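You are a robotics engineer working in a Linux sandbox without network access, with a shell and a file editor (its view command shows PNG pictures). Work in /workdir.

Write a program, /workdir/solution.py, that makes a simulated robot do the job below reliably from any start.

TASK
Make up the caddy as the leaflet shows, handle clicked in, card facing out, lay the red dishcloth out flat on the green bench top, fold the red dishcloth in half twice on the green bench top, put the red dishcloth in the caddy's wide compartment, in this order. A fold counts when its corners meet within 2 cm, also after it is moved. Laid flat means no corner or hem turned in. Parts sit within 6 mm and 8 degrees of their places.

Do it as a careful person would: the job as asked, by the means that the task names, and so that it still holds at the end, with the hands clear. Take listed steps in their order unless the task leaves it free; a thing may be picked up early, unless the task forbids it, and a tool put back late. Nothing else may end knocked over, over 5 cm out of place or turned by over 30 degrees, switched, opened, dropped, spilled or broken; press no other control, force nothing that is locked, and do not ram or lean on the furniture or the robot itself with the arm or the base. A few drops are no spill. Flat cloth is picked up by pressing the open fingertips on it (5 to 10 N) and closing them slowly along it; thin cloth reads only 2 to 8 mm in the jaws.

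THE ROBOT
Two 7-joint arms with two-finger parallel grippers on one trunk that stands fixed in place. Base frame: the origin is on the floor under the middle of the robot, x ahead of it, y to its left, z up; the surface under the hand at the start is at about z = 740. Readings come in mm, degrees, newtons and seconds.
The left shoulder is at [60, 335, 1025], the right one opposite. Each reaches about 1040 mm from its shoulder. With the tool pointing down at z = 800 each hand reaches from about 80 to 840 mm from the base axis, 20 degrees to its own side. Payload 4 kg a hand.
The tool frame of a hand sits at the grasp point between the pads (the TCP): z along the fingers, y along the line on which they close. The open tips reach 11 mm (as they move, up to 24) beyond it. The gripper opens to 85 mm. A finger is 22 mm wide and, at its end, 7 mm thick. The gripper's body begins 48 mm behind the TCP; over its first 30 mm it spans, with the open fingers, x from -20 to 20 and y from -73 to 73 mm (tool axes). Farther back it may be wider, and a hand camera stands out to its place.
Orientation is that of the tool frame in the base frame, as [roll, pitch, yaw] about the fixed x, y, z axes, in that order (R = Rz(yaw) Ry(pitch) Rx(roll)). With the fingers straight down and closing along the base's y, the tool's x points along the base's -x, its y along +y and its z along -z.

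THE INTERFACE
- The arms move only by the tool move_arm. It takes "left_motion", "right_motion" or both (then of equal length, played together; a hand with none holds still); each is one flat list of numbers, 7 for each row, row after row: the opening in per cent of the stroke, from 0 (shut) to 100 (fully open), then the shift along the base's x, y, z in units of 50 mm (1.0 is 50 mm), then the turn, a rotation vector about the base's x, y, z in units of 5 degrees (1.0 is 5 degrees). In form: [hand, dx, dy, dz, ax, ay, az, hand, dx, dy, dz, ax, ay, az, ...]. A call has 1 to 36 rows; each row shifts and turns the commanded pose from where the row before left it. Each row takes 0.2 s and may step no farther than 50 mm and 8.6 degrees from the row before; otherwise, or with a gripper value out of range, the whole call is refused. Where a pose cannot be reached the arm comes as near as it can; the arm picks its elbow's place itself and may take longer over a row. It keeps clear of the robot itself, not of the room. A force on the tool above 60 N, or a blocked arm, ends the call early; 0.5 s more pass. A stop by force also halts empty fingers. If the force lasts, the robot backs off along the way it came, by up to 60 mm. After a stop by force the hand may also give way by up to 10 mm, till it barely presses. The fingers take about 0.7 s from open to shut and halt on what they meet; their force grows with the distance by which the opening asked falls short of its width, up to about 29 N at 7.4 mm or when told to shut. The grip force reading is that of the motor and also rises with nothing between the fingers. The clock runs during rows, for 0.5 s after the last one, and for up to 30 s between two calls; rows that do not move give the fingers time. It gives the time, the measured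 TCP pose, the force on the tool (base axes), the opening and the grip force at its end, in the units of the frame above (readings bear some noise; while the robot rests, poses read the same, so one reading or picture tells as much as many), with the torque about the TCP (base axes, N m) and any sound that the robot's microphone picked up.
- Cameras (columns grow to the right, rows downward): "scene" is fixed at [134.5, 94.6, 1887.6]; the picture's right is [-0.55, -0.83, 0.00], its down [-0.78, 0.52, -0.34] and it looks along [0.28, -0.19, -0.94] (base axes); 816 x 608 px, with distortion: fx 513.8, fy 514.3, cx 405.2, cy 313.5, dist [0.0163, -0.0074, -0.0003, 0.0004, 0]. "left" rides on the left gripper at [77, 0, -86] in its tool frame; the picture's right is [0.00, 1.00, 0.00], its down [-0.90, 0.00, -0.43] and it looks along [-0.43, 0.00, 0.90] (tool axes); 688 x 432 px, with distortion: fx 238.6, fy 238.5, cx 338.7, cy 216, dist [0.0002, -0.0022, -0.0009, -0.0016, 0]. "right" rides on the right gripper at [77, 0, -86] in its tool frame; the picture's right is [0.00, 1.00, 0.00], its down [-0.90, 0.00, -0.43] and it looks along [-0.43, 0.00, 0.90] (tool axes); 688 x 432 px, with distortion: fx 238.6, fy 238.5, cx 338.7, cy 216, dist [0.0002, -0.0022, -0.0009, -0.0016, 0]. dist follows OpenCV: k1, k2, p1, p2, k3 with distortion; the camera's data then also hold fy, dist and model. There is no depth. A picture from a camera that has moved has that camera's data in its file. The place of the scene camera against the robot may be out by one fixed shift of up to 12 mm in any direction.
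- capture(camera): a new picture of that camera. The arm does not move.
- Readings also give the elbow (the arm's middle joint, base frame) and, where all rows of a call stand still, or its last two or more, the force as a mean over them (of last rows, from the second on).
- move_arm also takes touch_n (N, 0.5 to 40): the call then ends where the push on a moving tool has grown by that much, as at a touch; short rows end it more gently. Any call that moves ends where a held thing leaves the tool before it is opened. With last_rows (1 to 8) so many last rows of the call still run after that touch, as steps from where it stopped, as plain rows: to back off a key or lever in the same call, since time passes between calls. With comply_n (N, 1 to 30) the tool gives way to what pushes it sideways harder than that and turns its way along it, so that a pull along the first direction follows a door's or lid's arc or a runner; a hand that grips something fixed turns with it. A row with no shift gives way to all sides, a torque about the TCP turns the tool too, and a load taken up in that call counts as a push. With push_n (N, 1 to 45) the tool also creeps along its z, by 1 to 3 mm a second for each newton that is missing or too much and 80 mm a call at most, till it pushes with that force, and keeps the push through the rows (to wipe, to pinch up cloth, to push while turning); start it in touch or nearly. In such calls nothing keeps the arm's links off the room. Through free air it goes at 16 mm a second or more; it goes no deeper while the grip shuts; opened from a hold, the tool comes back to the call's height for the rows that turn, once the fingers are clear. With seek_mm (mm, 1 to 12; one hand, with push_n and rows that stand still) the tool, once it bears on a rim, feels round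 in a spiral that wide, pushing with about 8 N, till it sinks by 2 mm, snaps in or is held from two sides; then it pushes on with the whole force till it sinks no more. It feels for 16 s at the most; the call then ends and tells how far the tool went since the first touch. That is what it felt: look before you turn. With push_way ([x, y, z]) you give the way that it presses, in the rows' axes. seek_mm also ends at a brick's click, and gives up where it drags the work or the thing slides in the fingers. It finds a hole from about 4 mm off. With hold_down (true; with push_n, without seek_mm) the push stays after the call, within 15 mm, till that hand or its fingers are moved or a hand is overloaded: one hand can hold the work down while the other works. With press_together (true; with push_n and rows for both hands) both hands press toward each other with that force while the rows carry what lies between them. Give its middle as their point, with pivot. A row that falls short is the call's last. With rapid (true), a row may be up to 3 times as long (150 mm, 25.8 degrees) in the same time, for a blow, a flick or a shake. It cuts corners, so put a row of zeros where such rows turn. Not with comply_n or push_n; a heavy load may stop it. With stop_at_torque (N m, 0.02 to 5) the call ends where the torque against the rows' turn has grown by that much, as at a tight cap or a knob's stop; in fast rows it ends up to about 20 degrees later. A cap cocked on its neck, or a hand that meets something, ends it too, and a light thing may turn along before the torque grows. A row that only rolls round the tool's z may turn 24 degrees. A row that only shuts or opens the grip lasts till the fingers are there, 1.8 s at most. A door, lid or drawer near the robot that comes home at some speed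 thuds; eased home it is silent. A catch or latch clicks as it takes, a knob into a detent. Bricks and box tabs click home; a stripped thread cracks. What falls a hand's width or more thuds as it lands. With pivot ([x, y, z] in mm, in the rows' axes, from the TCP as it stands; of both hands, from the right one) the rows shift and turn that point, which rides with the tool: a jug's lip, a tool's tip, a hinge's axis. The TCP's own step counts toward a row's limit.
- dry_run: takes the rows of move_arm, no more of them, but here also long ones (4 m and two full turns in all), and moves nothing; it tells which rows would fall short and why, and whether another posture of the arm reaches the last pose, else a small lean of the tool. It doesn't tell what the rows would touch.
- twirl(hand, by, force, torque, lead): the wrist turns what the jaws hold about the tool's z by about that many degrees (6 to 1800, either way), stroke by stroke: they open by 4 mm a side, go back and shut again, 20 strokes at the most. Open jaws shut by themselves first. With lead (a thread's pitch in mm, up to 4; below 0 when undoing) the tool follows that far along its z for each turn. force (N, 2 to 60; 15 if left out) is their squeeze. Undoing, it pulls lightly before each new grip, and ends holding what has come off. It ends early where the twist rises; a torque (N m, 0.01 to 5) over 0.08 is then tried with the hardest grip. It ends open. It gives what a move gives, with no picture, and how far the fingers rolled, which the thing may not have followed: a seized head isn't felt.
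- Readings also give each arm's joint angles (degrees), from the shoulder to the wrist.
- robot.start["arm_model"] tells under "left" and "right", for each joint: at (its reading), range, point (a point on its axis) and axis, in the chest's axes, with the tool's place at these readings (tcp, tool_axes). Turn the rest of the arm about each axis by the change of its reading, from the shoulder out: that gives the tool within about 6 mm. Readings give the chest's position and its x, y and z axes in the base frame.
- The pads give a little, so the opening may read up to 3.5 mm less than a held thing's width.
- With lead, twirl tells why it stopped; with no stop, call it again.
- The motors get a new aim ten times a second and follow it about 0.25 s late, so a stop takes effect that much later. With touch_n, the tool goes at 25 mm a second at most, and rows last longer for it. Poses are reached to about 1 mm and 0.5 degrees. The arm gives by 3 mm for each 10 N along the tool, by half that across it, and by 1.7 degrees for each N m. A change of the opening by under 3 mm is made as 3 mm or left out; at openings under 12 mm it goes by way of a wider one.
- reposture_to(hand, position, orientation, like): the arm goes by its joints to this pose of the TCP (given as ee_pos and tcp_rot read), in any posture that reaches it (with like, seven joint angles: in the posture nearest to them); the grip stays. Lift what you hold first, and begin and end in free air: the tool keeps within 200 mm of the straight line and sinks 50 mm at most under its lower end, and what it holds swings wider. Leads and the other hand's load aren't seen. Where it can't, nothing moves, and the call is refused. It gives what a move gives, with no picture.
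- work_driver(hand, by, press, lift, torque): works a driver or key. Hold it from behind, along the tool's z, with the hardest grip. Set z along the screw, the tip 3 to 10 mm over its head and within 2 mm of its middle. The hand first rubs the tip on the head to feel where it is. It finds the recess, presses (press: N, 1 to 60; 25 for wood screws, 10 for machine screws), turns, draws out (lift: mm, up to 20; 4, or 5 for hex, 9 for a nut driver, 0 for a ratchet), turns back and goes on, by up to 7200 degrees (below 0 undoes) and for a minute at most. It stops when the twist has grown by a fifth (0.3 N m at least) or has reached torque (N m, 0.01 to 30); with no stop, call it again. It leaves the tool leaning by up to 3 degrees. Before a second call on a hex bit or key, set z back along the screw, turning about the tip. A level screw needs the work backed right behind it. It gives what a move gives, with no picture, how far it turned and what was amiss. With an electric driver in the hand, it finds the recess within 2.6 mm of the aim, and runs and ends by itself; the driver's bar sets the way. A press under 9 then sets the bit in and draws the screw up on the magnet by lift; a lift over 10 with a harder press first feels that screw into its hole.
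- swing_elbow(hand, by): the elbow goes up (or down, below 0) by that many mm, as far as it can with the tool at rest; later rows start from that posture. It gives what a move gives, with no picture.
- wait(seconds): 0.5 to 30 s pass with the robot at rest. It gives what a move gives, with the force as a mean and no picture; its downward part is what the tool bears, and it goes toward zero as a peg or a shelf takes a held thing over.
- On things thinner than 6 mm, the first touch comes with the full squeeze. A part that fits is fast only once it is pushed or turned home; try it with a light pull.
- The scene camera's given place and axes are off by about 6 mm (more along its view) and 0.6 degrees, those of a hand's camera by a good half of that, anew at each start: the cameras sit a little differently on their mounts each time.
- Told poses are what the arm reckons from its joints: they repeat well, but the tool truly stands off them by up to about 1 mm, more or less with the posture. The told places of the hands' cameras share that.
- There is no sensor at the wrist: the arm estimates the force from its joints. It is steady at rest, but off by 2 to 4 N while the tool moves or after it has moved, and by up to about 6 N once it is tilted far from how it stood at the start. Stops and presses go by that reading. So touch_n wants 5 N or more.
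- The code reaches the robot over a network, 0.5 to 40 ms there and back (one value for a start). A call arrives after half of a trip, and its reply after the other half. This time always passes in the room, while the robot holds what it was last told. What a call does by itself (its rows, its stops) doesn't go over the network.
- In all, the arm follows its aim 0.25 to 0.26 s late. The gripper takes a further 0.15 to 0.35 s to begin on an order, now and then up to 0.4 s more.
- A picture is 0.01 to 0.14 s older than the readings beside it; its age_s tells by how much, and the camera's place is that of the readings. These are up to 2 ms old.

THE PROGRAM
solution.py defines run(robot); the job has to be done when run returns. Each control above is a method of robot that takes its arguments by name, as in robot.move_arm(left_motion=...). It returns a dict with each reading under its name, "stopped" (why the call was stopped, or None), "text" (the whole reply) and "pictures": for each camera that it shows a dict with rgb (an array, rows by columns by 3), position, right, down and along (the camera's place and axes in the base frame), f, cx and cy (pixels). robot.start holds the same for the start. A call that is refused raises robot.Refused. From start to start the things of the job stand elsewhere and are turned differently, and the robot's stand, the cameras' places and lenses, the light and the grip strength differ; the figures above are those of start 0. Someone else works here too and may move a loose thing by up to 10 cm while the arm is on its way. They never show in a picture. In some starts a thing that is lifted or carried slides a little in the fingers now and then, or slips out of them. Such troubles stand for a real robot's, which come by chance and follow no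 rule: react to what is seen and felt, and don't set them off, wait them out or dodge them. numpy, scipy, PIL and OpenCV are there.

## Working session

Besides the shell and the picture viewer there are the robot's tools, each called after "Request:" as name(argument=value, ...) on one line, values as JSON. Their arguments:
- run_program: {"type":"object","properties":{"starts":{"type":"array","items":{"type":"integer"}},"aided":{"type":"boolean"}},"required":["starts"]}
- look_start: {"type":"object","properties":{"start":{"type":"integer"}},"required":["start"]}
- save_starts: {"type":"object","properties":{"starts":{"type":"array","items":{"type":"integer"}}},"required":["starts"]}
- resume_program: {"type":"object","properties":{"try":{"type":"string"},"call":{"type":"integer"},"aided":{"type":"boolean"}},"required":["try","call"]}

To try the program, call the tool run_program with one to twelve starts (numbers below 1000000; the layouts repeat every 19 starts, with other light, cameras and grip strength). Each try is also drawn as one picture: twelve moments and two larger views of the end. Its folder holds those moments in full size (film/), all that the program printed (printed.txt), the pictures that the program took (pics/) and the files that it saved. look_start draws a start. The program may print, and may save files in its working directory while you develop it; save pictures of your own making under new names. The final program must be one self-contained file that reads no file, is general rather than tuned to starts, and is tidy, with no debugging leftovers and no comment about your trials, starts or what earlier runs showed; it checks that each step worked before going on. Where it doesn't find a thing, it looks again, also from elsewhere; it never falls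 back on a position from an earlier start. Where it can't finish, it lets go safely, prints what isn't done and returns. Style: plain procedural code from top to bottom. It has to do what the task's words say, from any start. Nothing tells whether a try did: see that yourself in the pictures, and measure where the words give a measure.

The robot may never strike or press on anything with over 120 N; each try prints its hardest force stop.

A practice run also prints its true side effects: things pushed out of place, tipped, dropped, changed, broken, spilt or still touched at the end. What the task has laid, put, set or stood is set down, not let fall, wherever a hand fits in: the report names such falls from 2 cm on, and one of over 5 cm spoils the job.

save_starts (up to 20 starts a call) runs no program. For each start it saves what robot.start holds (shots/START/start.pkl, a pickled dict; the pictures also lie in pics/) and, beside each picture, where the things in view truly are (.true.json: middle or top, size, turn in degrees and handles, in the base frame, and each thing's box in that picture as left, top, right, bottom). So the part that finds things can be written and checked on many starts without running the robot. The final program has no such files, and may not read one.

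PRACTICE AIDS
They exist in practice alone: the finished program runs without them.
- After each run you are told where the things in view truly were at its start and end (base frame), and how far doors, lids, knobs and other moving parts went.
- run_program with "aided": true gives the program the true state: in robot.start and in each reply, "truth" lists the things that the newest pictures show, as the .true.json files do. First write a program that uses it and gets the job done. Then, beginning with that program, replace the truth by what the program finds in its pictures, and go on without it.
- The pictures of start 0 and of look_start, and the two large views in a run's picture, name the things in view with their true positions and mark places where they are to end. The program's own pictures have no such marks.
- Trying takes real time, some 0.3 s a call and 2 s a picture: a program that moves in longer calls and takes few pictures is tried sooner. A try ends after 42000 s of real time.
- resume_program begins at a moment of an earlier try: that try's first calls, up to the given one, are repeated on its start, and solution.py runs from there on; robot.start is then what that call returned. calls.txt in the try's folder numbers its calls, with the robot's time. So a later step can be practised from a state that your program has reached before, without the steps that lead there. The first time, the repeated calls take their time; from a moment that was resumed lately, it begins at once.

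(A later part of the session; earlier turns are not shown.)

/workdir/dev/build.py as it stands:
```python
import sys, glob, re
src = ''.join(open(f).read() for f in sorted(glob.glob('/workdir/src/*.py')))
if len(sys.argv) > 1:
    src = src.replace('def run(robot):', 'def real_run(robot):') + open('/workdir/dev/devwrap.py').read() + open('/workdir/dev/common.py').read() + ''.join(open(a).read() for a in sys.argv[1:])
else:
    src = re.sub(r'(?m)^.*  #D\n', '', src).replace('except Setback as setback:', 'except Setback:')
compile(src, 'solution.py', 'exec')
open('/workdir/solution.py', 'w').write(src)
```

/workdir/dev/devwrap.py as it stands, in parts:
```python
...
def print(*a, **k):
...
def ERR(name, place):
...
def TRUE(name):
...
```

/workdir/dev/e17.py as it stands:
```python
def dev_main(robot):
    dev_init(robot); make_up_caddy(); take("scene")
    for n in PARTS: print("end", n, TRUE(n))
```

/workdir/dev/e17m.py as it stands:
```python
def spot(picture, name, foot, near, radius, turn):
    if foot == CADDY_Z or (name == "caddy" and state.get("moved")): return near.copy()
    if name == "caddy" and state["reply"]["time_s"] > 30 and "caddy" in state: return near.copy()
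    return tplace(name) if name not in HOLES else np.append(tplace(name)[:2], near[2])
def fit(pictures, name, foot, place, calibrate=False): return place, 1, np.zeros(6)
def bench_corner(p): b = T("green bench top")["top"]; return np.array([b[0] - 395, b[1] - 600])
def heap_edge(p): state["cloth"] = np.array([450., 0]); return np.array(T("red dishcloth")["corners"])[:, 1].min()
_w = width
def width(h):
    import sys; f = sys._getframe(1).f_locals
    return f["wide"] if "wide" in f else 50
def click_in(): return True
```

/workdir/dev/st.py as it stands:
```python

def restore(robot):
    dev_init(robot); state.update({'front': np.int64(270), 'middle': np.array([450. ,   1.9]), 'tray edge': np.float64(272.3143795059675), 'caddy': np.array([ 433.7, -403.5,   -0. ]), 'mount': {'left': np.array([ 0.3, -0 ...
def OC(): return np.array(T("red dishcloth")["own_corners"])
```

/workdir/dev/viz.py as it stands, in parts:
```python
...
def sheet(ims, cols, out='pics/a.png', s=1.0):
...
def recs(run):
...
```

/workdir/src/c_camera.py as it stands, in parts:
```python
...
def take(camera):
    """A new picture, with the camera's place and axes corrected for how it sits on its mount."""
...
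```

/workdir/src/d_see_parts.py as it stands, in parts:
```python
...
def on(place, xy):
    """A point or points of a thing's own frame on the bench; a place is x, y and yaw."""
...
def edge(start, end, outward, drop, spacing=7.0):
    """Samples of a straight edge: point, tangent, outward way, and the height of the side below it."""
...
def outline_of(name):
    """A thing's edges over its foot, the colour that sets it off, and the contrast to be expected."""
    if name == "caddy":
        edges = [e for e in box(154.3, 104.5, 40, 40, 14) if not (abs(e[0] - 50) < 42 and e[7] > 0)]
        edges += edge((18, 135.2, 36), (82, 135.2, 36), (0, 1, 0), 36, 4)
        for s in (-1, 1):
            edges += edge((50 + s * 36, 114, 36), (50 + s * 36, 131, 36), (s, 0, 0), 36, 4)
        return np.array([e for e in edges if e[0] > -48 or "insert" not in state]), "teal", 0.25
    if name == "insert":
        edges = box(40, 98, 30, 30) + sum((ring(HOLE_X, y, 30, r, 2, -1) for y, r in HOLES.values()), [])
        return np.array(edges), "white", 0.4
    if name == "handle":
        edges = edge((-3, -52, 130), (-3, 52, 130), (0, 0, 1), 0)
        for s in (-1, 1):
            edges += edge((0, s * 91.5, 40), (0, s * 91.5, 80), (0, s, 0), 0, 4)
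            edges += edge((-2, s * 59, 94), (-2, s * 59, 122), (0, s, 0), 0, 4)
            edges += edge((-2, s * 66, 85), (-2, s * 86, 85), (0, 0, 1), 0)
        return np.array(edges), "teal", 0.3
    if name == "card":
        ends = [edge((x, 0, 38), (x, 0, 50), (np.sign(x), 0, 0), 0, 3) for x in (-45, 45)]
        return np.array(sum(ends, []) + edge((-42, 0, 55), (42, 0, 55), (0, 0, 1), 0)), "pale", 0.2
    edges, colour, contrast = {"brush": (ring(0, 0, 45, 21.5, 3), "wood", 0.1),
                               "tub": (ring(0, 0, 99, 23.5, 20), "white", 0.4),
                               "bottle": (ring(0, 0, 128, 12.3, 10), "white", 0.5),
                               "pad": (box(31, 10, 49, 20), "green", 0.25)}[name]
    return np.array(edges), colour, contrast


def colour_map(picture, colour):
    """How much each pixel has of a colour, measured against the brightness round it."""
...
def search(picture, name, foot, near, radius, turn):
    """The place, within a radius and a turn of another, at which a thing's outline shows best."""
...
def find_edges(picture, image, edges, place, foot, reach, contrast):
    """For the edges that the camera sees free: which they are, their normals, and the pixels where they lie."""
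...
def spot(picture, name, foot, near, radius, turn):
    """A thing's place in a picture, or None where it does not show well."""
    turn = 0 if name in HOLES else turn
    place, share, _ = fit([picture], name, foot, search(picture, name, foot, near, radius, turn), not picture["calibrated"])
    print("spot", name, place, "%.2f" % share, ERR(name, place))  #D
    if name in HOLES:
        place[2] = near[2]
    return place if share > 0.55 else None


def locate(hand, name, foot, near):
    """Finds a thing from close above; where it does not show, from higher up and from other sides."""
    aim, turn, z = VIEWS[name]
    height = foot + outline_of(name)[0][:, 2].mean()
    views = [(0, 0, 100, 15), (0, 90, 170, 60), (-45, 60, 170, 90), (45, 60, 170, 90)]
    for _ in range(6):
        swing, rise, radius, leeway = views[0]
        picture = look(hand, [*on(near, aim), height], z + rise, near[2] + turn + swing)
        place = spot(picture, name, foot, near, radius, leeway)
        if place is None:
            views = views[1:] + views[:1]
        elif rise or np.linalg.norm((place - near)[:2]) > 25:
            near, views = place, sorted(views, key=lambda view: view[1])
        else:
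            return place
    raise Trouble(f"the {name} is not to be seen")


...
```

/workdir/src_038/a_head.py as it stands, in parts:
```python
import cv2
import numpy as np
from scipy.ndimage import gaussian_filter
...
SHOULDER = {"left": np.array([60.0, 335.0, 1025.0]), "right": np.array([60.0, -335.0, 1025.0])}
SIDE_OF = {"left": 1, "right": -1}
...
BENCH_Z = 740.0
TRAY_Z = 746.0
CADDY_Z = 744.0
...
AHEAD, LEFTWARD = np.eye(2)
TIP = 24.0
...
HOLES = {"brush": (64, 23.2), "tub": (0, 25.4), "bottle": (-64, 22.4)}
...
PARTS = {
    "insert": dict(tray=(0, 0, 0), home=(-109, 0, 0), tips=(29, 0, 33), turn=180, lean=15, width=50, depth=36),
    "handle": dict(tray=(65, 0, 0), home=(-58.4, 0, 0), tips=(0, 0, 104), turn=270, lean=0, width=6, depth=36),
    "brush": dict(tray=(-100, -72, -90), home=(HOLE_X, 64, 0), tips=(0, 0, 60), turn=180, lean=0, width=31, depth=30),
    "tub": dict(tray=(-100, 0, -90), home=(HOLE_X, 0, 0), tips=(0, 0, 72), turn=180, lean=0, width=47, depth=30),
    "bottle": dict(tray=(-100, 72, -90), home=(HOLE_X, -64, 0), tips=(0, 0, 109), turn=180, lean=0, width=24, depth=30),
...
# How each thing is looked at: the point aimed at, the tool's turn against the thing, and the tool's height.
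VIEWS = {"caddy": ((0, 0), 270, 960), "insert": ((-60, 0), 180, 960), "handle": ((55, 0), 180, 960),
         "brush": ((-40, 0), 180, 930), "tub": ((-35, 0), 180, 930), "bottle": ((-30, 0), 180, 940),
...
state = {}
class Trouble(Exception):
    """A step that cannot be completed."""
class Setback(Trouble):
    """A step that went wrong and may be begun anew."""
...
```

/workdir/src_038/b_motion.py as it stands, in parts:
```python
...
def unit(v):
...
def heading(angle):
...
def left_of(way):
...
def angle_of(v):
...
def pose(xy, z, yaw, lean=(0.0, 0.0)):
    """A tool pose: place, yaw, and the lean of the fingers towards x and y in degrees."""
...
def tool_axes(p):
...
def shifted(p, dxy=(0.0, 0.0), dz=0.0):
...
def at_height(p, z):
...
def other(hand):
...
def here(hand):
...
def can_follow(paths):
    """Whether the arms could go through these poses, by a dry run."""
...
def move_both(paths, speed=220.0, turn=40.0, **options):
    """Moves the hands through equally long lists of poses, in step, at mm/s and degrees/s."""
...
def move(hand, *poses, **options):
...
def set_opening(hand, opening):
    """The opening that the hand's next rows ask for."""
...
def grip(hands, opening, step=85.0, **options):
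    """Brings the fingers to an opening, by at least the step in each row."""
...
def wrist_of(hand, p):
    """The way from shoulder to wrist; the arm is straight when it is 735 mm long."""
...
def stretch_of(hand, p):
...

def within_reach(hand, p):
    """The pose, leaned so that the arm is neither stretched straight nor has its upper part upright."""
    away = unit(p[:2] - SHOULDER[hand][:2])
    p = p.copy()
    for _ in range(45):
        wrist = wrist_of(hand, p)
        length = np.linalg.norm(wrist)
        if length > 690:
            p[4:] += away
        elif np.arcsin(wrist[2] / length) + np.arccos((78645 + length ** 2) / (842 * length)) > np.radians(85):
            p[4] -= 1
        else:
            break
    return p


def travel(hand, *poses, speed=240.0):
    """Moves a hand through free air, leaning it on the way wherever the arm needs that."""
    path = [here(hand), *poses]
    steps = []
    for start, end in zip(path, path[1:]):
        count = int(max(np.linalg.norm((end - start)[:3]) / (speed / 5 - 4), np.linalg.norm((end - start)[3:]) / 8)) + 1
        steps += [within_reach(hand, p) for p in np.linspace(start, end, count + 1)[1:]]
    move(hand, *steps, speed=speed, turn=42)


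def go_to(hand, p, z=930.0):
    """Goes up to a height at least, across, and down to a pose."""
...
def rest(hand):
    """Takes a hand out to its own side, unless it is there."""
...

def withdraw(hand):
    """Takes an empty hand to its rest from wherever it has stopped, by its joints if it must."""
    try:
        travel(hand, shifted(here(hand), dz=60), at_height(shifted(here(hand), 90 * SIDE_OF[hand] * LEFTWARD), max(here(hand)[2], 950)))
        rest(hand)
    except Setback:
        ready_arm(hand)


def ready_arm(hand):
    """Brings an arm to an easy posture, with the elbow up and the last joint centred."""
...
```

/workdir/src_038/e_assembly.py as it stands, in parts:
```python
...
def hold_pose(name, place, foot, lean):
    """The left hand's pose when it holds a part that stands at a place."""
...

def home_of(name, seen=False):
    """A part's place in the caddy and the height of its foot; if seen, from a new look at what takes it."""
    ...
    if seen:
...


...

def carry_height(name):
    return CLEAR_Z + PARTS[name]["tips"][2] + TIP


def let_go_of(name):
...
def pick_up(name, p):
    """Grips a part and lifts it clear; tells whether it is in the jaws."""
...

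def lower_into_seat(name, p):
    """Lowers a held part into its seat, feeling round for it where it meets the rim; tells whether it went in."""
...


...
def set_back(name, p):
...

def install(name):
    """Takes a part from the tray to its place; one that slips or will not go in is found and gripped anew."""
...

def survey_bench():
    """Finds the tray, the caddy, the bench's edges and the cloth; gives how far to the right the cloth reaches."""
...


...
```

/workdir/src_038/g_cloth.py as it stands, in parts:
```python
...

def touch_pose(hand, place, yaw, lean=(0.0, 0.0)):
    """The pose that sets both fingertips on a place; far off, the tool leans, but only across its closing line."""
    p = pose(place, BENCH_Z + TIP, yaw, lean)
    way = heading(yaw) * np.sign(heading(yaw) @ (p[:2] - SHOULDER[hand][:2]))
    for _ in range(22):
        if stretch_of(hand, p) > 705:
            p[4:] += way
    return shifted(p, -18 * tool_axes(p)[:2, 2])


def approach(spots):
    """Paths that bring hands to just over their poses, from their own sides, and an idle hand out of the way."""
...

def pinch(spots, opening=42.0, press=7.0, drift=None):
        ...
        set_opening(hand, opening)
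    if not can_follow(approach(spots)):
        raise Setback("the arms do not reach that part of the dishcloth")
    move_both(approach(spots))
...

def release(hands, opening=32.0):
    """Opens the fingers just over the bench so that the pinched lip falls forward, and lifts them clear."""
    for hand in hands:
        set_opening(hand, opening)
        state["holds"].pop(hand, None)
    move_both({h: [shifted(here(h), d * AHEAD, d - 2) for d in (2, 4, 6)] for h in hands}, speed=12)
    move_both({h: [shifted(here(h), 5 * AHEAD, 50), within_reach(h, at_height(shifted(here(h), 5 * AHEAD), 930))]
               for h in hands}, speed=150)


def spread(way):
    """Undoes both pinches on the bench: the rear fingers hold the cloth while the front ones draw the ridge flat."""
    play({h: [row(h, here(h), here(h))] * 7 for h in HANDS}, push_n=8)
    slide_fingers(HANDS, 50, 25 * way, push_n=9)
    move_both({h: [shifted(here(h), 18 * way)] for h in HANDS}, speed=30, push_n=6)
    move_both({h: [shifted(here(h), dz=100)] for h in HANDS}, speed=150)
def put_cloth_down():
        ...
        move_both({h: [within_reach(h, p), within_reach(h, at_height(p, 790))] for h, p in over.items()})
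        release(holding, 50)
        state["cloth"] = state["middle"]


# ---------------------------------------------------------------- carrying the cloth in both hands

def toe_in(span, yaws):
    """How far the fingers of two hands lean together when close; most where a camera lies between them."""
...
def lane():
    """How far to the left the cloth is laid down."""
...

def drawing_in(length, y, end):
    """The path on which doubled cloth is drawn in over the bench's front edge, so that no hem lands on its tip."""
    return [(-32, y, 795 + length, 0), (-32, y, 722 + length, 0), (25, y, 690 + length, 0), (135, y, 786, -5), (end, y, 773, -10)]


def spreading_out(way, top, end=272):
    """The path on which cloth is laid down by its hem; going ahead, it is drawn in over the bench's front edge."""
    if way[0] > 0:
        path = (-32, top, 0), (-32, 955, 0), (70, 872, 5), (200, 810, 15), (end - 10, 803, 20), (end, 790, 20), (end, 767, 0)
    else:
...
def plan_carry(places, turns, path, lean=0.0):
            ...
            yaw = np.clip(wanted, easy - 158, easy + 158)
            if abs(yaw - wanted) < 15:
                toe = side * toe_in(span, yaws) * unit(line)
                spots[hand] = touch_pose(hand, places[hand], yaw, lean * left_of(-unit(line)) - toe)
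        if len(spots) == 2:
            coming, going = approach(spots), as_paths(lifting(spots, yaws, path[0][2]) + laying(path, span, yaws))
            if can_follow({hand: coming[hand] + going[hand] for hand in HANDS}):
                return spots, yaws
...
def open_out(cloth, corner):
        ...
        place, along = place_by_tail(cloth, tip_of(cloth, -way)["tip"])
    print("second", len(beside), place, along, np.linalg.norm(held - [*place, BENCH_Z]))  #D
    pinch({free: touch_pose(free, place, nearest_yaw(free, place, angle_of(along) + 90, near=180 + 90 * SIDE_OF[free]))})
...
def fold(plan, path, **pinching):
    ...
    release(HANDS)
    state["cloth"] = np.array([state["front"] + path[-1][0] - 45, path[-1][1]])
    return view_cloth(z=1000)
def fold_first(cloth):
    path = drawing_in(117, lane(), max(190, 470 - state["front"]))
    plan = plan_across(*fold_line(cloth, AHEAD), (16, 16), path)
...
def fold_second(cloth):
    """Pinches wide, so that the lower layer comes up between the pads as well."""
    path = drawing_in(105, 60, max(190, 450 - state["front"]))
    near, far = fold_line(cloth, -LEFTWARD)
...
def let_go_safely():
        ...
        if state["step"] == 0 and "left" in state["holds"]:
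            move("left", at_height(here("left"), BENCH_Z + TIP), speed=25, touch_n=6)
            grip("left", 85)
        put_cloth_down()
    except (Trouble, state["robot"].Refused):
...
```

```bash
cd /workdir; cat > /tmp/h.py <<'E'
import sys,re,glob; sys.path.insert(0,'/workdir')
from dev.viz import *
g={}; exec(''.join(open(f).read() for f in sorted(glob.glob('/workdir/src/*.py'))),g)
np.set_printoptions(precision=1,suppress=True,linewidth=200)
ims=[]
for run,n in (('runs/038_start23',60),('runs/038_start30',61)):
    r=[r for r in recs(run) if r['n']==n][0]; p=pic(r)
    log=open(run+'/log.txt').read()
    cal={m[2]:(int(m[1]),np.array(m[3].split(),float)) for m in re.finditer(r'\[(\d+) [\d.]+\] calibrate (\w+) \[.*?\] [\d.]+ \[(.*?)\]',log)}
    p=g['remounted'](p,cal['left'][1]); t=tr(r,'teal caddy handle')
    pl,sh,_=g['fit']([p],'handle',746,np.array([*t['centre'][:2],t['yaw']],float))
    e,c,k=g['outline_of']('handle')
    seen,nr,px,free=g['find_edges'](p,g['colour_map'](p,c),e,pl,746,5,k)
    pts=g['placed'](e,pl,746)[0]; m=np.sum((g['project'](p,pts[seen])-px)*nr,1)
    print(np.column_stack([e[seen,:3],m])[::2].T)
    im=cv2.resize(bgr(p),None,fx=4,fy=4,interpolation=cv2.INTER_CUBIC)
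    uv=g['project'](p,pts)
    for u in uv: cv2.circle(im,tuple((u*4+1.5).astype(int)),2,(0,0,255),-1)
    lo=(uv.min(0)*4-60).astype(int).clip(0); hi=(uv.max(0)*4+60).astype(int); ims.append(im[lo[1]:hi[1],lo[0]:hi[0]])
sheet(ims,1,s=0.8)
E
python /tmp/h.py; python - <<'E'
import sys; sys.path.insert(0,'/workdir')
from dev.viz import *
import glob
for run in sorted(glob.glob('runs/038_*')+glob.glob('runs/026_*')):
    for r in recs(run)[:8]:
        t=tr(r,'red dishcloth')
        if t: print(run[5:],t.get('foot_top_z'),t.get('size'),t['centre'],end=' | '); break
print(tr(r,'caddy parts tray'))
E
```

```text
[[ -3.   -3.   -3.   -3.   -3.   -3.   -3.    0.    0.    0.    0.    0.   -2.   -2.   -2.   -2.   -2.    0.    0.    0.    0.    0.   -2.   -2.   -2.   -2. ]
 [-52.  -36.  -20.   -4.   12.   28.   44.  -91.5 -91.5 -91.5 -91.5 -91.5 -59.  -59.  -59.  -59.  -86.   91.5  91.5  91.5  91.5  91.5  59.   59.   59.   66. ]
 [130.  130.  130.  130.  130.  130.  130.   40.   48.9  57.8  66.7  75.6  94.  103.3 112.7 122.   85.   44.4  53.3  62.2  71.1  80.   98.7 108.  117.3  85. ]
 [ -0.5  -0.5  -0.4  -0.5  -0.5  -0.5  -0.4  -0.5  -0.4  -0.7  -0.7  -0.5  -2.6  -3.1  -2.5  -2.7  -1.6  -0.7  -0.2  -0.5  -0.4  -0.6  -2.4  -2.5  -1.9  -1.6]]
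[[ -3.   -3.   -3.   -3.   -3.   -3.   -3.    0.    0.    0.    0.    0.   -2.   -2.   -2.   -2.   -2.    0.    0.    0.    0.    0.   -2.   -2.   -2.   -2. ]
 [-52.  -36.  -20.   -4.   12.   28.   44.  -91.5 -91.5 -91.5 -91.5 -91.5 -59.  -59.  -59.  -59.  -86.   91.5  91.5  91.5  91.5  91.5  59.   59.   59.   66. ]
 [130.  130.  130.  130.  130.  130.  130.   40.   48.9  57.8  66.7  75.6  94.  103.3 112.7 122.   85.   44.4  53.3  62.2  71.1  80.   98.7 108.  117.3  85. ]
 [ -0.3  -0.4  -0.4  -0.5  -0.6  -0.5  -0.6  -0.5  -0.3  -0.5  -0.5  -0.4  -2.   -2.7  -2.2  -2.3  -1.6  -0.6  -0.3  -0.6  -0.8  -0.5  -2.9  -3.4  -3.   -1.7]]
026_start0 None None [490.0, -12.0, 760.0] | 026_start1 None None [467.0, 36.0, 757.0] | 026_start10 None None [491.0, 35.0, 760.0] | 026_start12 None None [528.0, 168.0, 758.0] | 026_start14 None None [473.0, 61.0, 757.0] | 026_start16 None None [478.0, -44.0, 761.0] | 026_start18 None None [473.0, 18.0, 755.0] | 026_start2 None None [535.0, 90.0, 758.0] | 026_start3 None None [417.0, 52.0, 758.0] | 026_start5 None None [446.0, 72.0, 761.0] | 026_start6 None None [434.0, 63.0, 759.0] | 026_start8 None None [555.0, 116.0, 757.0] | 038_start19 None None [490.0, -12.0, 760.0] | 038_start20 None None [467.0, 36.0, 757.0] | 038_start21 None None [535.0, 90.0, 758.0] | 038_start22 None None [417.0, 52.0, 758.0] | 038_start23 None None [423.0, 44.0, 757.0] | 038_start24 None None [446.0, 72.0, 761.0] | 038_start25 None None [434.0, 63.0, 759.0] | 038_start26 None None [494.0, 119.0, 759.0] | 038_start27 None None [555.0, 116.0, 757.0] | 038_start28 None None [466.0, 57.0, 762.0] | 038_start29 None None [491.0, 35.0, 760.0] | 038_start30 None None [465.0, 91.0, 758.0] | {'name': 'caddy parts tray', 'centre': [392.0, 449.0, 755.0], 'size': [220.0, 290.0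, 30.0], 'yaw': -94.0, 'tilt': 0, 'foot_top_z': [740.0, 770.0]}
```

View /workdir/pics/a.png

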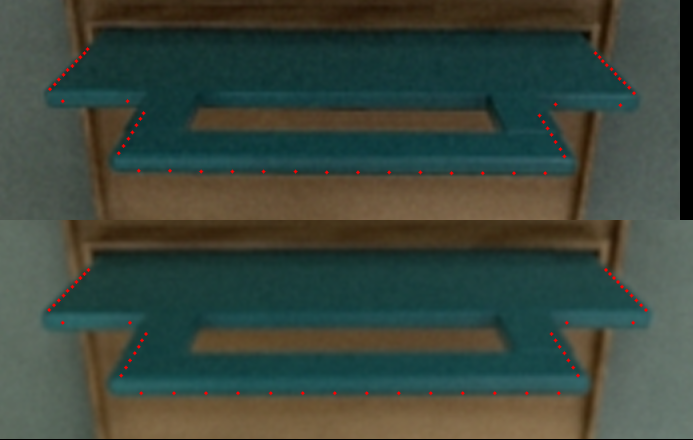

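```bash
cd /workdir
python - <<'E'
import sys; sys.path.insert(0,'/workdir')
from dev.ed import *
sub(D,'''            edges += edge((-2, s * 59, 94), (-2, s * 59, 122), (0, s, 0), 0, 4)
            edges += edge((-2, s * 66, 85), (-2, s * 86, 85), (0, 0, 1), 0)
''','''            edges += edge((-3, s * 60.3, 94), (-3, s * 60.3, 122), (0, s, 0), 0, 4)
            edges += edge((-3, s * 66, 85), (-3, s * 86, 85), (0, 0, 1), 0)
''')
cut(D,'def spot(','def locate(','''def spot(picture, name, foot, near, radius, turn):
    """A thing's place in a picture, or None where it does not show well; of two likely places, the nearer counts."""
    turn = 0 if name in HOLES else turn
    fits = [fit([picture], name, foot, search(picture, name, foot, near, *leeway), not picture["calibrated"])
            for leeway in ((15, min(turn, 6)), (radius, turn))]
    place, share, _ = max(fits, key=lambda found: found[1] - np.linalg.norm((found[0] - near)[:2]) / 1000)
    print("spot", name, place, "%.2f" % share, ERR(name, place))  #D
    if name in HOLES:
        place[2] = near[2]
    return place if share > 0.55 else None


def caddy_unmoved():
    """Whether those edges of the caddy that the left hand has in view are where they were."""
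    edges, colour, contrast = outline_of("caddy")
    picture = take("left")
    seen, _, _, free = find_edges(picture, colour_map(picture, colour), edges, state["caddy"], BENCH_Z, 3, contrast)
    print("unmoved", seen.sum(), free.sum())  #D
    return seen.sum() > 0.4 * free.sum() + 2


''')
sub(A,'"caddy": ((0, 0), 270, 960)','"caddy": ((0, 15), 270, 995)')

# arms
cut(B,'def within_reach(','def travel(','''def cramped(hand, p):
    """Whether a pose folds the elbow shut, stands the upper arm upright or brings the tool in line with the forearm."""
    wrist, tool = wrist_of(hand, p), tool_axes(p)[:, 2]
    length = np.clip(np.linalg.norm(wrist), 200, 730)
    rise = np.arctan2(wrist[2], np.linalg.norm(wrist[:2]))
    upper_arm = np.degrees(rise + np.arccos((length ** 2 + 78645) / (842 * length)))
    forearm = np.degrees(rise - np.arccos((length ** 2 - 78645) / (628 * length)))
    return length < 255 or upper_arm > 85 or forearm - angle_of([tool[:2] @ unit(wrist[:2]), tool[2]]) < 11


def within_reach(hand, p):
    """The pose, leaned so that the arm is neither stretched straight nor cramped."""
    away = unit(p[:2] - SHOULDER[hand][:2])
    p = p.copy()
    for _ in range(45):
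        if stretch_of(hand, p) > 690:
            p[4:] += away
        elif cramped(hand, p):
            p[4] -= 1
        else:
            break
    return p


''')
cut(B,'def withdraw(','def ready_arm(','''def withdraw(hand):
    """Takes an empty hand up and aside from wherever it has stopped, and on to an easy posture."""
    aside = shifted(here(hand), 90 * SIDE_OF[hand] * LEFTWARD)
    with suppress(Setback):
        travel(hand, shifted(here(hand), dz=60), at_height(aside, max(aside[2], 950)))
    ready_arm(hand)


''')
sub(A,'import cv2\n','from contextlib import suppress\n\nimport cv2\n')

# assembly
cut(E,'def home_of(','def carry_height(','''def look_at_seat(name):
    """Finds anew what takes a part: the insert for the round things, the caddy for the rest."""
    base = "insert" if name in HOLES else "caddy"
    state[base] = locate("left", base, CADDY_Z if name in HOLES else BENCH_Z, state[base])


def home_of(name):
    """A part's place in the caddy and the height of its foot."""
    base, home = state["insert" if name in HOLES else "caddy"], PARTS[name]["home"]
    return np.append(on(base, home), base[2]), CADDY_Z + home[2]


def lean_for(name, place):
    """The lean of the grip that suits the arm both where the part stands and over its place in the caddy."""
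    def strain(lean):
        near = stretch_of("left", hold_pose(name, place, TRAY_Z, lean))
        far = stretch_of("left", shifted(hold_pose(name, *home_of(name), lean), dz=60))
        return abs(lean - PARTS[name]["lean"]) + 5 * max(0, 252 - near) + max(0, far - 688)
    return min(range(-30, 36), key=strain)


''')
cut(E,'def lower_into_seat(','    if name in HOLES:\n        shifts','''def carry_to_seat(name, lean):
    """Carries a held part over its seat, keeping well in from the bench's edge; gives the pose in which it sits."""
    start, end = here("left"), at_height(hold_pose(name, *home_of(name), lean), carry_height(name))
    stations = [start + share * (end - start) for share in (0.2, 0.8)]
    travel("left", *[shifted(p, max(0, state["front"] + 130 - p[0]) * AHEAD) for p in stations], end)
    if not caddy_unmoved():
        state["caddy"] = locate("left", "caddy", BENCH_Z, state["caddy"])
        if name in HOLES:
            look_at_seat(name)
    return hold_pose(name, *home_of(name), lean)


def lower_into_seat(name, p):
    """Lowers a held part into its seat, feeling round for it where it meets the rim; tells whether it went in."""
    depth = PARTS[name]["depth"]
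    go_to("left", shifted(p, dz=depth + 25), carry_height(name))
''')
cut(E,'def install(','def survey_bench(','''def fell_into_seat(name, lean):
    """Whether a part that has left the fingers was already so deep in its seat that it can only have gone home."""
    offset = here("left") - hold_pose(name, *home_of(name), lean)
    return name != "handle" and np.linalg.norm(offset[:2]) < 6 and offset[2] < PARTS[name]["depth"] - 10


def install(name):
    """Takes a part from the tray to its place; one that slips or will not go in is found and gripped anew."""
    print("=====", name)  #D
    x, y, turn = PARTS[name]["tray"]
    place = np.append(on(state["tray"], (x, y)), state["tray"][2] + turn)
    for _ in range(6):
        look_at_seat(name)
        place = locate("left", name, TRAY_Z, place)
        lean = lean_for(name, place)
        source = hold_pose(name, place, TRAY_Z, lean)
        state.update(clicked=False, taken=(name, source))
        try:
            if not pick_up(name, source):
                continue
            if not lower_into_seat(name, carry_to_seat(name, lean)) or (name == "handle" and not click_in()):
                set_back(name, source)
                continue
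        except Slipped:
            print("SLIPPED", here("left"), TRUE(name))  #D
            if not fell_into_seat(name, lean):
                place += (here("left") - source)[[0, 1, 3]]
                grip("left", PARTS[name]["width"] + 14)
                continue
        let_go_of(name)
        print("home", name, "lean", lean, TRUE(name))  #D
        if name != "insert":
            return
        home, foot = home_of(name)
        place = state["insert"] = locate("left", name, foot, home)
        if np.linalg.norm((place - home)[:2]) < 6:
            return
    raise Trouble(f"the {name} does not go into its place")


''')
sub(G,'''            move("left", at_height(here("left"), BENCH_Z + TIP), speed=25, touch_n=6)
            grip("left", 85)
''','''            set_back(*state["taken"])
''')

# cloth
cut(G,'def touch_pose(','def approach(','''def touch_pose(hand, place, yaw, lean=(0.0, 0.0)):
    """The pose that sets both fingertips on a place; far off or close by, the tool leans across its closing line."""
    p = pose(place, BENCH_Z + TIP, yaw, lean)
    way = heading(yaw) * np.sign(heading(yaw) @ (p[:2] - SHOULDER[hand][:2]))
    for _ in range(22):
        p[4:] += way * (1 if stretch_of(hand, p) > 705 else -1 if cramped(hand, p) else 0)
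    return shifted(p, -18 * tool_axes(p)[:2, 2])


''')
sub(G,'''    if not can_follow(approach(spots)):
        raise''','''    if any(cramped(h, p) for h, p in spots.items()) or not can_follow(approach(spots)):
        raise''')
sub(G,'''            if abs(yaw - wanted) < 15:
                toe = side * toe_in(span, yaws) * unit(line)
                spots[hand] = touch_pose(hand, places[hand], yaw, lean * left_of(-unit(line)) - toe)
''','''            toe = side * toe_in(span, yaws) * unit(line)
            p = touch_pose(hand, places[hand], yaw, lean * left_of(-unit(line)) - toe)
            if abs(yaw - wanted) < 15 and not cramped(hand, p):
                spots[hand] = p
''')
cut(G,'def release(','def spread(','''def release(hands, opening=32.0):
    """Opens the fingers just over the bench so that the pinched lip falls forward, and draws them out from under it."""
    opening_paths, leaving_paths = {}, {}
    for hand in hands:
        set_opening(hand, opening)
        state["holds"].pop(hand, None)
        slope = max(0, -tool_axes(here(hand))[0, 2])
        opening_paths[hand] = [shifted(here(hand), d * AHEAD, d - 2 + 2 * d * slope) for d in (2, 4, 6)]
        clear = shifted(opening_paths[hand][-1], (5 + 45 * slope) * AHEAD, 50 * (1 - slope))
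        leaving_paths[hand] = [within_reach(hand, clear), within_reach(hand, pose(clear, 930, clear[3], clear[4:] * [0, 1]))]
    move_both(opening_paths, speed=18)
    move_both(leaving_paths, speed=150)


''')
sub(G,'''        release(holding, 50)
        state["cloth"] = state["middle"]
''','''        release(holding, 50)
        state["cloth"] = state["middle"]
    for hand in holding:
        withdraw(hand)
''')
cut(G,'def drawing_in(','def spreading_out(','''def drawing_in(length, y, end):
    """The path on which doubled cloth is drawn in over the bench's front edge, so that no hem lands on its tip.

    The fingers point back along the cloth, since a bend at their tips would shift the layers against each other.
    """
    return [(-32, y, 795 + length, 0), (-30, y, 722 + length, -8), (32, y, 688 + length, -36), (145, y, 779, -45), (end, y, 772, -45)]


''')
sub(G,'''    print("second", len(beside)''','''    if np.linalg.norm(place - held[:2]) < 170:
        raise Setback("the dishcloth does not trail")
    print("second", len(beside)''')
sub(G,'drawing_in(117, lane(), max(190, 470 - state["front"]))','drawing_in(117, lane(), max(195, 480 - state["front"]))')
sub(G,'drawing_in(105, 60, max(190, 450 - state["front"]))','drawing_in(105, 25, max(180, 440 - state["front"]))')
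sub(G,'state["front"] + path[-1][0] - 45','state["front"] + path[-1][0] - 60')
E
sed -n 1,200p dev/mock.py; cat dev/e28m.py dev/e17m.py; python dev/v6.py handle,card,pad,caddy '038_start2[0-3]' 20
```

```text
"""kinematic mock: python dev/mock.py START"""
import sys, os, pickle, json, runpy, numpy as np, cv2
sys.path.insert(0, '/workdir')
from scipy.spatial.transform import Rotation as Rot
from dev.viz import project
class Refused(Exception): pass
class Mock:
    Refused = Refused
    def __init__(s, i):
        s.start = pickle.load(open(f'/workdir/shots/{i}/start.pkl', 'rb'))
        T = {}
        for c in ['scene', 'left', 'right']:
            for t in json.load(open(f'/workdir/shots/{i}/pics/000_{c}.true.json'))['things']: T[t['name']] = t
        s.T = T; s.start['truth'] = list(T.values()); s.t = 0
        s.p = {h: np.array(s.start[h + '_ee_pos']) for h in ('left', 'right')}
        s.R = {h: Rot.from_euler('xyz', s.start[h + '_tcp_rot'], degrees=True).as_matrix() for h in s.p}
        s.w = {h: 85. for h in s.p}; s.yaw = {h: 0. if s.start[h + '_joint angles'][6] * (1 if h == 'left' else -1) > 0 else 360. for h in s.p}
    def reply(s, stopped=None):
        r = dict(stopped=stopped, text='', time_s=s.t, pictures={}, truth=s.start['truth'])
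        for h in s.p:
            sh = np.array([60, 335 if h == 'left' else -335, 1025]); d = s.p[h] - sh
            j7 = np.degrees(np.arctan2(d[1], d[0])) + 180 - s.yaw[h]
            r.update({h + '_ee_pos': list(s.p[h]), h + '_tcp_rot': list(Rot.from_matrix(s.R[h]).as_euler('xyz', degrees=True)), h + '_wrist_force': [0, 0, 0], h + '_mean force': [0, 0, 0], h + '_moment': [0, 0, 0], h + '_width': max(s.w[h], 2.5), h + '_grasp_force': 0, h + '_joint angles': [0] * 6 + [j7 * (1 if h == 'left' else -1)]})
        return r
    def move_arm(s, left_motion=None, right_motion=None, **kw):
        for h, m in (('left', left_motion), ('right', right_motion)):
            if m is None: continue
            m = np.array(m).reshape(-1, 7); k = 3 if kw.get('rapid') else 1
            assert 1 <= len(m) <= 36
            for r in m:
                if not (np.linalg.norm(r[1:4]) <= k + 1e-6 and np.linalg.norm(r[4:]) * 5 <= 8.6 * k and 0 <= r[0] <= 100): raise Refused(str(r))
                s.p[h] = s.p[h] + r[1:4] * 50; s.R[h] = Rot.from_rotvec(r[4:] * 5, degrees=True).as_matrix() @ s.R[h]; s.w[h] = r[0] * .85; s.yaw[h] += r[6] * 5
                if kw.get('touch_n') and s.p[h][2] < 765: s.p[h][2] = 765
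            sh = np.array([60, 335 if h == 'left' else -335, 1025]); d = s.p[h] - sh
            st = np.linalg.norm(d - 310 * s.R[h][:, 2]); j7 = np.degrees(np.arctan2(d[1], d[0])) + 180 - s.yaw[h]
            if st > 715 or abs(j7) > 165: print('  WARN', h, s.p[h].round(), 'stretch %.0f j7 %.0f' % (st, j7))
        s.t += len(left_motion or right_motion) / 7 * .2 + .5
        return s.reply()
    def reposture_to(s, hand, position, orientation, like=None):
        s.p[hand] = np.array(position); s.R[hand] = Rot.from_euler("xyz", orientation, degrees=True).as_matrix(); s.yaw[hand] = 180.; return s.reply()
    def dry_run(s, left_motion=None, right_motion=None):
        for m in [m for m in (left_motion, right_motion) if m]:
            m = np.array(m).reshape(-1, 7); print('  dry rows', len(m), 'length %.0f turn %.0f' % (np.linalg.norm(m[:, 1:4], axis=1).sum() * 50, np.linalg.norm(m[:, 4:], axis=1).sum() * 5)); assert len(m) <= 36
        return dict(text='every row is in reach', stopped=None)
    def wait(s, seconds): s.t += seconds; return s.reply()
    def capture(s, camera):
        p = dict(s.start['pictures'][camera])
        if camera != 'scene':
            R = s.R[camera]; p.update(position=s.p[camera] + R @ [77, 0, -86], right=R @ [0, 1, 0], down=R @ [-.903, 0, -.43], along=R @ [-.43, 0, .903])
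            im = np.zeros((432, 688, 3), np.uint8); im[:] = (130, 160, 150)
            c = np.array(s.T['red dishcloth']['centre']); c[2] = 741
            q = c + np.array([[125, 125, 0], [125, -125, 0], [-125, -125, 0], [-125, 125, 0]]) @ Rot.from_euler('z', 10, degrees=True).as_matrix()
            cv2.fillPoly(im, [project(p, q).astype(np.int32)], (200, 70, 70)); p['rgb'] = im
        return dict(stopped=None, text='', pictures={camera: p}, truth=s.start['truth'])
if __name__ == '__main__':
    os.makedirs('/tmp/mock', exist_ok=True); os.chdir('/tmp/mock'); os.system('rm -f *')
    m = Mock(int(sys.argv[1])); runpy.run_path('/workdir/solution.py')['run'](m)
    print('sim time', m.t); os.system('tail -%s log.txt | cut -c1-200' % (sys.argv[2] if len(sys.argv) > 2 else 12))
import sys; sys.path.insert(0, '/workdir')
import dev.viz as V
def saved(run, n):
    r = next(r for r in V.shots('/workdir/runs/' + run) if r['n'] == n)
    return see_cloth(V.pic(r), np.array(V.tr(r, 'red dishcloth')['centre'][:2]))
def dev_main(robot):
    global view_cloth, check_folded, bring_caddy
    restore(robot); state["front"] = 225
    for h in HANDS: ready_arm(h)
    flat, quarter = saved('026_start12', 95), saved('036_start6', 17)
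    view_cloth = lambda *a, **k: quarter
    check_folded = lambda c, *a: c
    def bring_caddy(goal, *a): state["caddy"] = goal
    print(lies_flat(flat))
    lay_by_hem(flat, AHEAD); lay_by_hem(flat, -AHEAD); turn_over(flat); fold_first(flat); fold_second(quarter)
    try: stow(quarter)
    except Setback as e: print(e)
    state["holds"]["left"] = 0.5; put_cloth_down()
    open_out(flat, flat["corners"][0])
def spot(picture, name, foot, near, radius, turn):
    if foot == CADDY_Z or (name == "caddy" and state.get("moved")): return near.copy()
    if name == "caddy" and state["reply"]["time_s"] > 30 and "caddy" in state: return near.copy()
    return tplace(name) if name not in HOLES else np.append(tplace(name)[:2], near[2])
def fit(pictures, name, foot, place, calibrate=False): return place, 1, np.zeros(6)
def bench_corner(p): b = T("green bench top")["top"]; return np.array([b[0] - 395, b[1] - 600])
def heap_edge(p): state["cloth"] = np.array([450., 0]); return np.array(T("red dishcloth")["corners"])[:, 1].min()
_w = width
def width(h):
    import sys; f = sys._getframe(1).f_locals
    return f["wide"] if "wide" in f else 50
def click_in(): return True
038_start20 142 ('card', 'free', '') [-38.  -50.1  -0. ] 0.50
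038_start20 149 ('card', 'free', '') [-38.3 -52.1   0.1] 0.88
038_start21 261 ('caddy', 'hold', 'loaded') [-2.6 -1.  -0.1] 0.13
038_start23 50 ('caddy', 'hold', '') [-7.2  0.9  0.1] 0.07
038_start23 67 ('caddy', 'hold', 'loaded') [23.   0.7 -0. ] 0.78
038_start23 128 ('caddy', 'hold', 'loaded') [-27.1   0.7   0.1] 0.52
038_start23 132 ('caddy', 'hold', 'loaded') [-27.    0.7   0.1] 0.52
038_start23 136 ('caddy', 'hold', 'loaded') [-26.6  -0.3   0.2] 0.52
038_start23 167 ('caddy', 'hold', 'loaded') [ 1.5 18.7 -0.8] 0.20
('caddy', 'survey', '') 4 accepted 4 err med/max 3.1 8.1 yaw 0.5 share med 1.00
('caddy', 'free', '') 8 accepted 8 err med/max 1.9 2.8 yaw 0.7 share med 1.00
('caddy', 'hold', '') 8 accepted 7 err med/max 1.2 1.6 yaw 0.5 share med 0.97
('handle', 'free', '') 7 accepted 7 err med/max 1.6 2.2 yaw 0.7 share med 0.76
('caddy', 'hold', 'loaded') 16 accepted 11 err med/max 1.0 23.0 yaw 0.5 share med 1.00
('card', 'free', '') 9 accepted 8 err med/max 1.3 64.6 yaw 0.4 share med 1.00
('caddy', 'free', 'loaded') 26 accepted 26 err med/max 1.8 3.3 yaw 0.7 share med 1.00
('pad', 'free', '') 2 accepted 2 err med/max 1.0 1.1 yaw 0.5 share med 1.00
```

```bash
cd /workdir; cat >> dev/e17m.py <<'E'
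def caddy_unmoved(): return True
E
python dev/build.py dev/e17.py dev/e17m.py; python dev/mock.py 1 30 2>&1 | tail -32 | cut -c1-150; python dev/build.py dev/st.py dev/e28m.py; python dev/mock.py 10 12 | cut -c1-200
```

```text
[75 101.1] home handle lean 0 (array([-605.1,  -14. ,  100. ]), 0, [746.0, 876.0])
[75 101.1] ===== brush
[82 109.4] grip brush 31 [ 0.  0.  0.  0. -0. -0.]
[88 119.4] seat brush [ 0.  0. -3.  0. -0. -0.] [0. 0. 0.] (array([-504.6, -163.8,   10. ]), 0, [746.0, 834.0])
[91 122.1] home brush lean 0 (array([-504.6, -163.8,   10. ]), 0, [746.0, 834.0])
[91 122.1] ===== tub
[98 129.0] grip tub 47 [ 0.  0.  0.  0. -0. -0.]
[104 139.2] seat tub [ 0.  0. -3.  0. -0. -0.] [0. 0. 0.] (array([-575.5, -176.3,   10. ]), 0, [746.0, 846.0])
[107 141.9] home tub lean 0 (array([-575.5, -176.3,   10. ]), 0, [746.0, 846.0])
[107 141.9] ===== bottle
[114 149.0] grip bottle 24 [ 0.  0.  0.  0. -0. -0.]
[120 159.6] seat bottle [ 0.  0. -3.  0. -0.  0.] [0. 0. 0.] (array([-646.2, -189.8,   10. ]), 0, [746.0, 875.0])
[123 162.1] home bottle lean 0 (array([-646.2, -189.8,   10. ]), 0, [746.0, 875.0])
[123 162.1] ===== card
[130 172.6] grip card 1 [ 0.  0.  0. -0. -0.  0.]
[136 184.2] seat card [ 0.  0. -3. -0. -0.  0.] [0. 0. 0.] (array([-612.9, -251.9,   10. ]), 2, [746.0, 801.0])
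[139 187.1] home card lean 28 (array([-612.9, -251.9,   10. ]), 2, [746.0, 801.0])
[145 198.4] caddy grip 72 [ 0.  0. -2.  0.  0.  0.]
[155 216.4] ===== pad
[162 227.9] grip pad 62 [ 0.  0.  0.  0.  0. -0.]
[168 238.5] seat pad [ 0.  0. -3.  0.  0.  0.] [0. 0. 0.] (array([-502.6, -232.5,   10. ]), 0, [746.0, 796.0])
[171 241.4] home pad lean 0 (array([-502.6, -232.5,   10. ]), 0, [746.0, 796.0])
[177 253.1] caddy grip 72 [ 0.  0. -2. -0. -0.  0.]
[185 261.7] end insert (array([-592.9,  -77.8,  100. ]), 0, [746.0, 796.0])
[185 261.7] end handle (array([-605.1,  -14. ,  100. ]), 0, [746.0, 876.0])
[185 261.7] end brush (array([-504.6, -163.8,   10. ]), 0, [746.0, 834.0])
[185 261.7] end tub (array([-575.5, -176.3,   10. ]), 0, [746.0, 846.0])
[185 261.7] end bottle (array([-646.2, -189.8,   10. ]), 0, [746.0, 875.0])
[185 261.7] end card (array([-612.9, -251.9,   10. ]), 2, [746.0, 801.0])
[185 261.7] end pad (array([-502.6, -232.5,   10. ]), 0, [746.0, 796.0])
sim time 261.69999999999976
[92 168.1]    lifted [2.5]
[93 171.4]       cloth 448,84,1 418,-29,29 491,-79,32 585,81,1 d [120, 88, 188, 137, 171, 201] open 0.3
[96 178.2]    see: area 0.70 CUT [] open 0.3
[96 178.2] second 0 [514.8 -79. ] [ 1.  -0.2] 317.72764764398744
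[101 188.0] pinch [('right', array([515.5, -79.1, 768. ,  80.7,   0. ,  -0. ]), 2.5)]
[101 188.0]       cloth 448,84,1 418,-29,29 491,-79,32 585,81,1 d [120, 88, 188, 137, 171, 201] open 0.3
[102 188.9]    lifted [2.5]
[104 192.5] stretch 320 320.0 [0. 0. 0.] [0. 0. 0.]
[105 194.6] hangs [(array([ 193. ,  160. , 1100. ,  214.2,  -31. ,    0. ]), 2.5), (array([ 193., -160., 1100.,   85.,  -31.,    0.]), 2.5)]
[105 194.6]       cloth 448,84,1 418,-29,29 491,-79,32 585,81,1 d [120, 88, 188, 137, 171, 201] open 0.3
[106 200.1] laid [(array([520. , 160. , 767. , 214.2,   0. ,  -0. ]), 2.5), (array([ 520., -160.,  767.,   85.,    0.,   -0.]), 2.5)]
[106 200.1]       cloth 448,84,1 418,-29,29 491,-79,32 585,81,1 d [120, 88, 188, 137, 171, 201] open 0.3
  dry rows 15 length 1579 turn 175
  dry rows 15 length 1560 turn 190
  dry rows 4 length 524 turn 2
  dry rows 4 length 520 turn 18
  dry rows 17 length 1380 turn 84
  dry rows 17 length 1312 turn 262
  dry rows 6 length 438 turn 1
  dry rows 6 length 369 turn 178
  dry rows 13 length 1426 turn 67
  dry rows 13 length 1392 turn 62
  dry rows 4 length 537 turn 6
  dry rows 4 length 505 turn 0
  dry rows 13 length 1210 turn 48
  dry rows 13 length 1160 turn 48
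  dry rows 4 length 421 turn 1
  dry rows 4 length 375 turn 1
  dry rows 14 length 989 turn 236
  dry rows 14 length 1174 turn 226
  dry rows 5 length 262 turn 96
  dry rows 5 length 377 turn 85
  dry rows 17 length 1434 turn 70
  dry rows 17 length 1193 turn 233
  dry rows 7 length 539 turn 61
  dry rows 7 length 298 turn 182
  dry rows 4 length 324 turn 0
  dry rows 4 length 220 turn 29
  dry rows 5 length 381 turn 99
sim time 202.89999999999998
```

```bash
cd /workdir; cat dev/e28.py; python dev/mkstate.py 026_10 94; python dev/build.py dev/st.py dev/e28.py
```

```text
def dev_main(robot):
    restore(robot)
    fold_and_stow_cloth(); print("DONE"); TC()
ROUNDS = 5
```

Request:
resume_program(try="runs/026_start10", call=94, aided=true)

```text
start 10: the program ran to its end; ended at 385 s after 81 calls; force stops 0; side effects: none; picture: runs/039_start10/film.png
truly, at the start (base frame, mm): teal caddy middle [525.0, -181.0, 760.0], turned -88.0 degrees; white caddy insert middle [493.0, 390.0, 771.0], turned -6.0 degrees; dish gel bottle middle [401.0, 473.0, 810.0], turned -96.0 degrees; scouring powder tub middle [393.0, 401.0, 796.0], turned -96.0 degrees; pot brush middle [385.0, 329.0, 790.0], turned -96.0 degrees; combo price card middle [332.0, 458.0, 773.0], turned -96.0 degrees; green scouring pad middle [319.0, 347.0, 771.0], turned -96.0 degrees; teal caddy handle middle [557.0, 384.0, 811.0], turned -6.0 degrees; red dishcloth middle [491.0, 35.0, 760.0], its own corners [[448.0, 84.0, 741.0], [418.0, -29.0, 769.0], [491.0, -79.0, 772.0], [585.0, 81.0, 741.0]], 30% lying open; green bench top top [670.0, 65.0, 740.0], turned 90.0 degrees; caddy's wide compartment top [515.0, -232.0, 744.0], turned -88.0 degrees; caddy parts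 tray middle [443.0, 396.0, 755.0], turned -96.0 degrees; caddy leaflet middle [845.0, 15.0, 873.0], turned -92.0 degrees; yellow t-shirt middle [798.0, 459.0, 772.0], its own corners (two of the hem, then the upper outer ends) [[719.0, 455.0, 741.0], [791.0, 463.0, 741.0], [847.0, 361.0, 741.0], [743.0, 536.0, 741.0]], the middle of its top edge [882.0, 436.0, 745.0], 20% lying open
truly, at the end (base frame, mm): teal caddy middle [435.0, -274.0, 760.0], turned -180.0 degrees; white caddy insert middle [493.0, 390.0, 771.0], turned -6.0 degrees; dish gel bottle middle [401.0, 473.0, 810.0], turned -96.0 degrees; scouring powder tub middle [393.0, 401.0, 796.0], turned -96.0 degrees; pot brush middle [385.0, 329.0, 790.0], turned -96.0 degrees; combo price card middle [332.0, 458.0, 773.0], turned -96.0 degrees; green scouring pad middle [319.0, 347.0, 771.0], turned -96.0 degrees; teal caddy handle middle [557.0, 384.0, 811.0], turned -6.0 degrees; red dishcloth middle [365.0, -265.0, 749.0], its own corners [[290.0, -326.0, 745.0], [285.0, -321.0, 747.0], [285.0, -329.0, 755.0], [302.0, -333.0, 750.0]], 26% lying open; green bench top top [670.0, 65.0, 740.0], turned 90.0 degrees; caddy's wide compartment top [385.0, -263.0, 744.0], turned -180.0 degrees; caddy parts tray middle [443.0, 396.0, 755.0], turned -96.0 degrees; yellow t-shirt middle [798.0, 459.0, 772.0], its own corners (two of the hem, then the upper outer ends) [[719.0, 455.0, 741.0], [791.0, 463.0, 741.0], [847.0, 361.0, 741.0], [743.0, 536.0, 741.0]], the middle of its top edge [882.0, 436.0, 745.0], 20% lying open
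```

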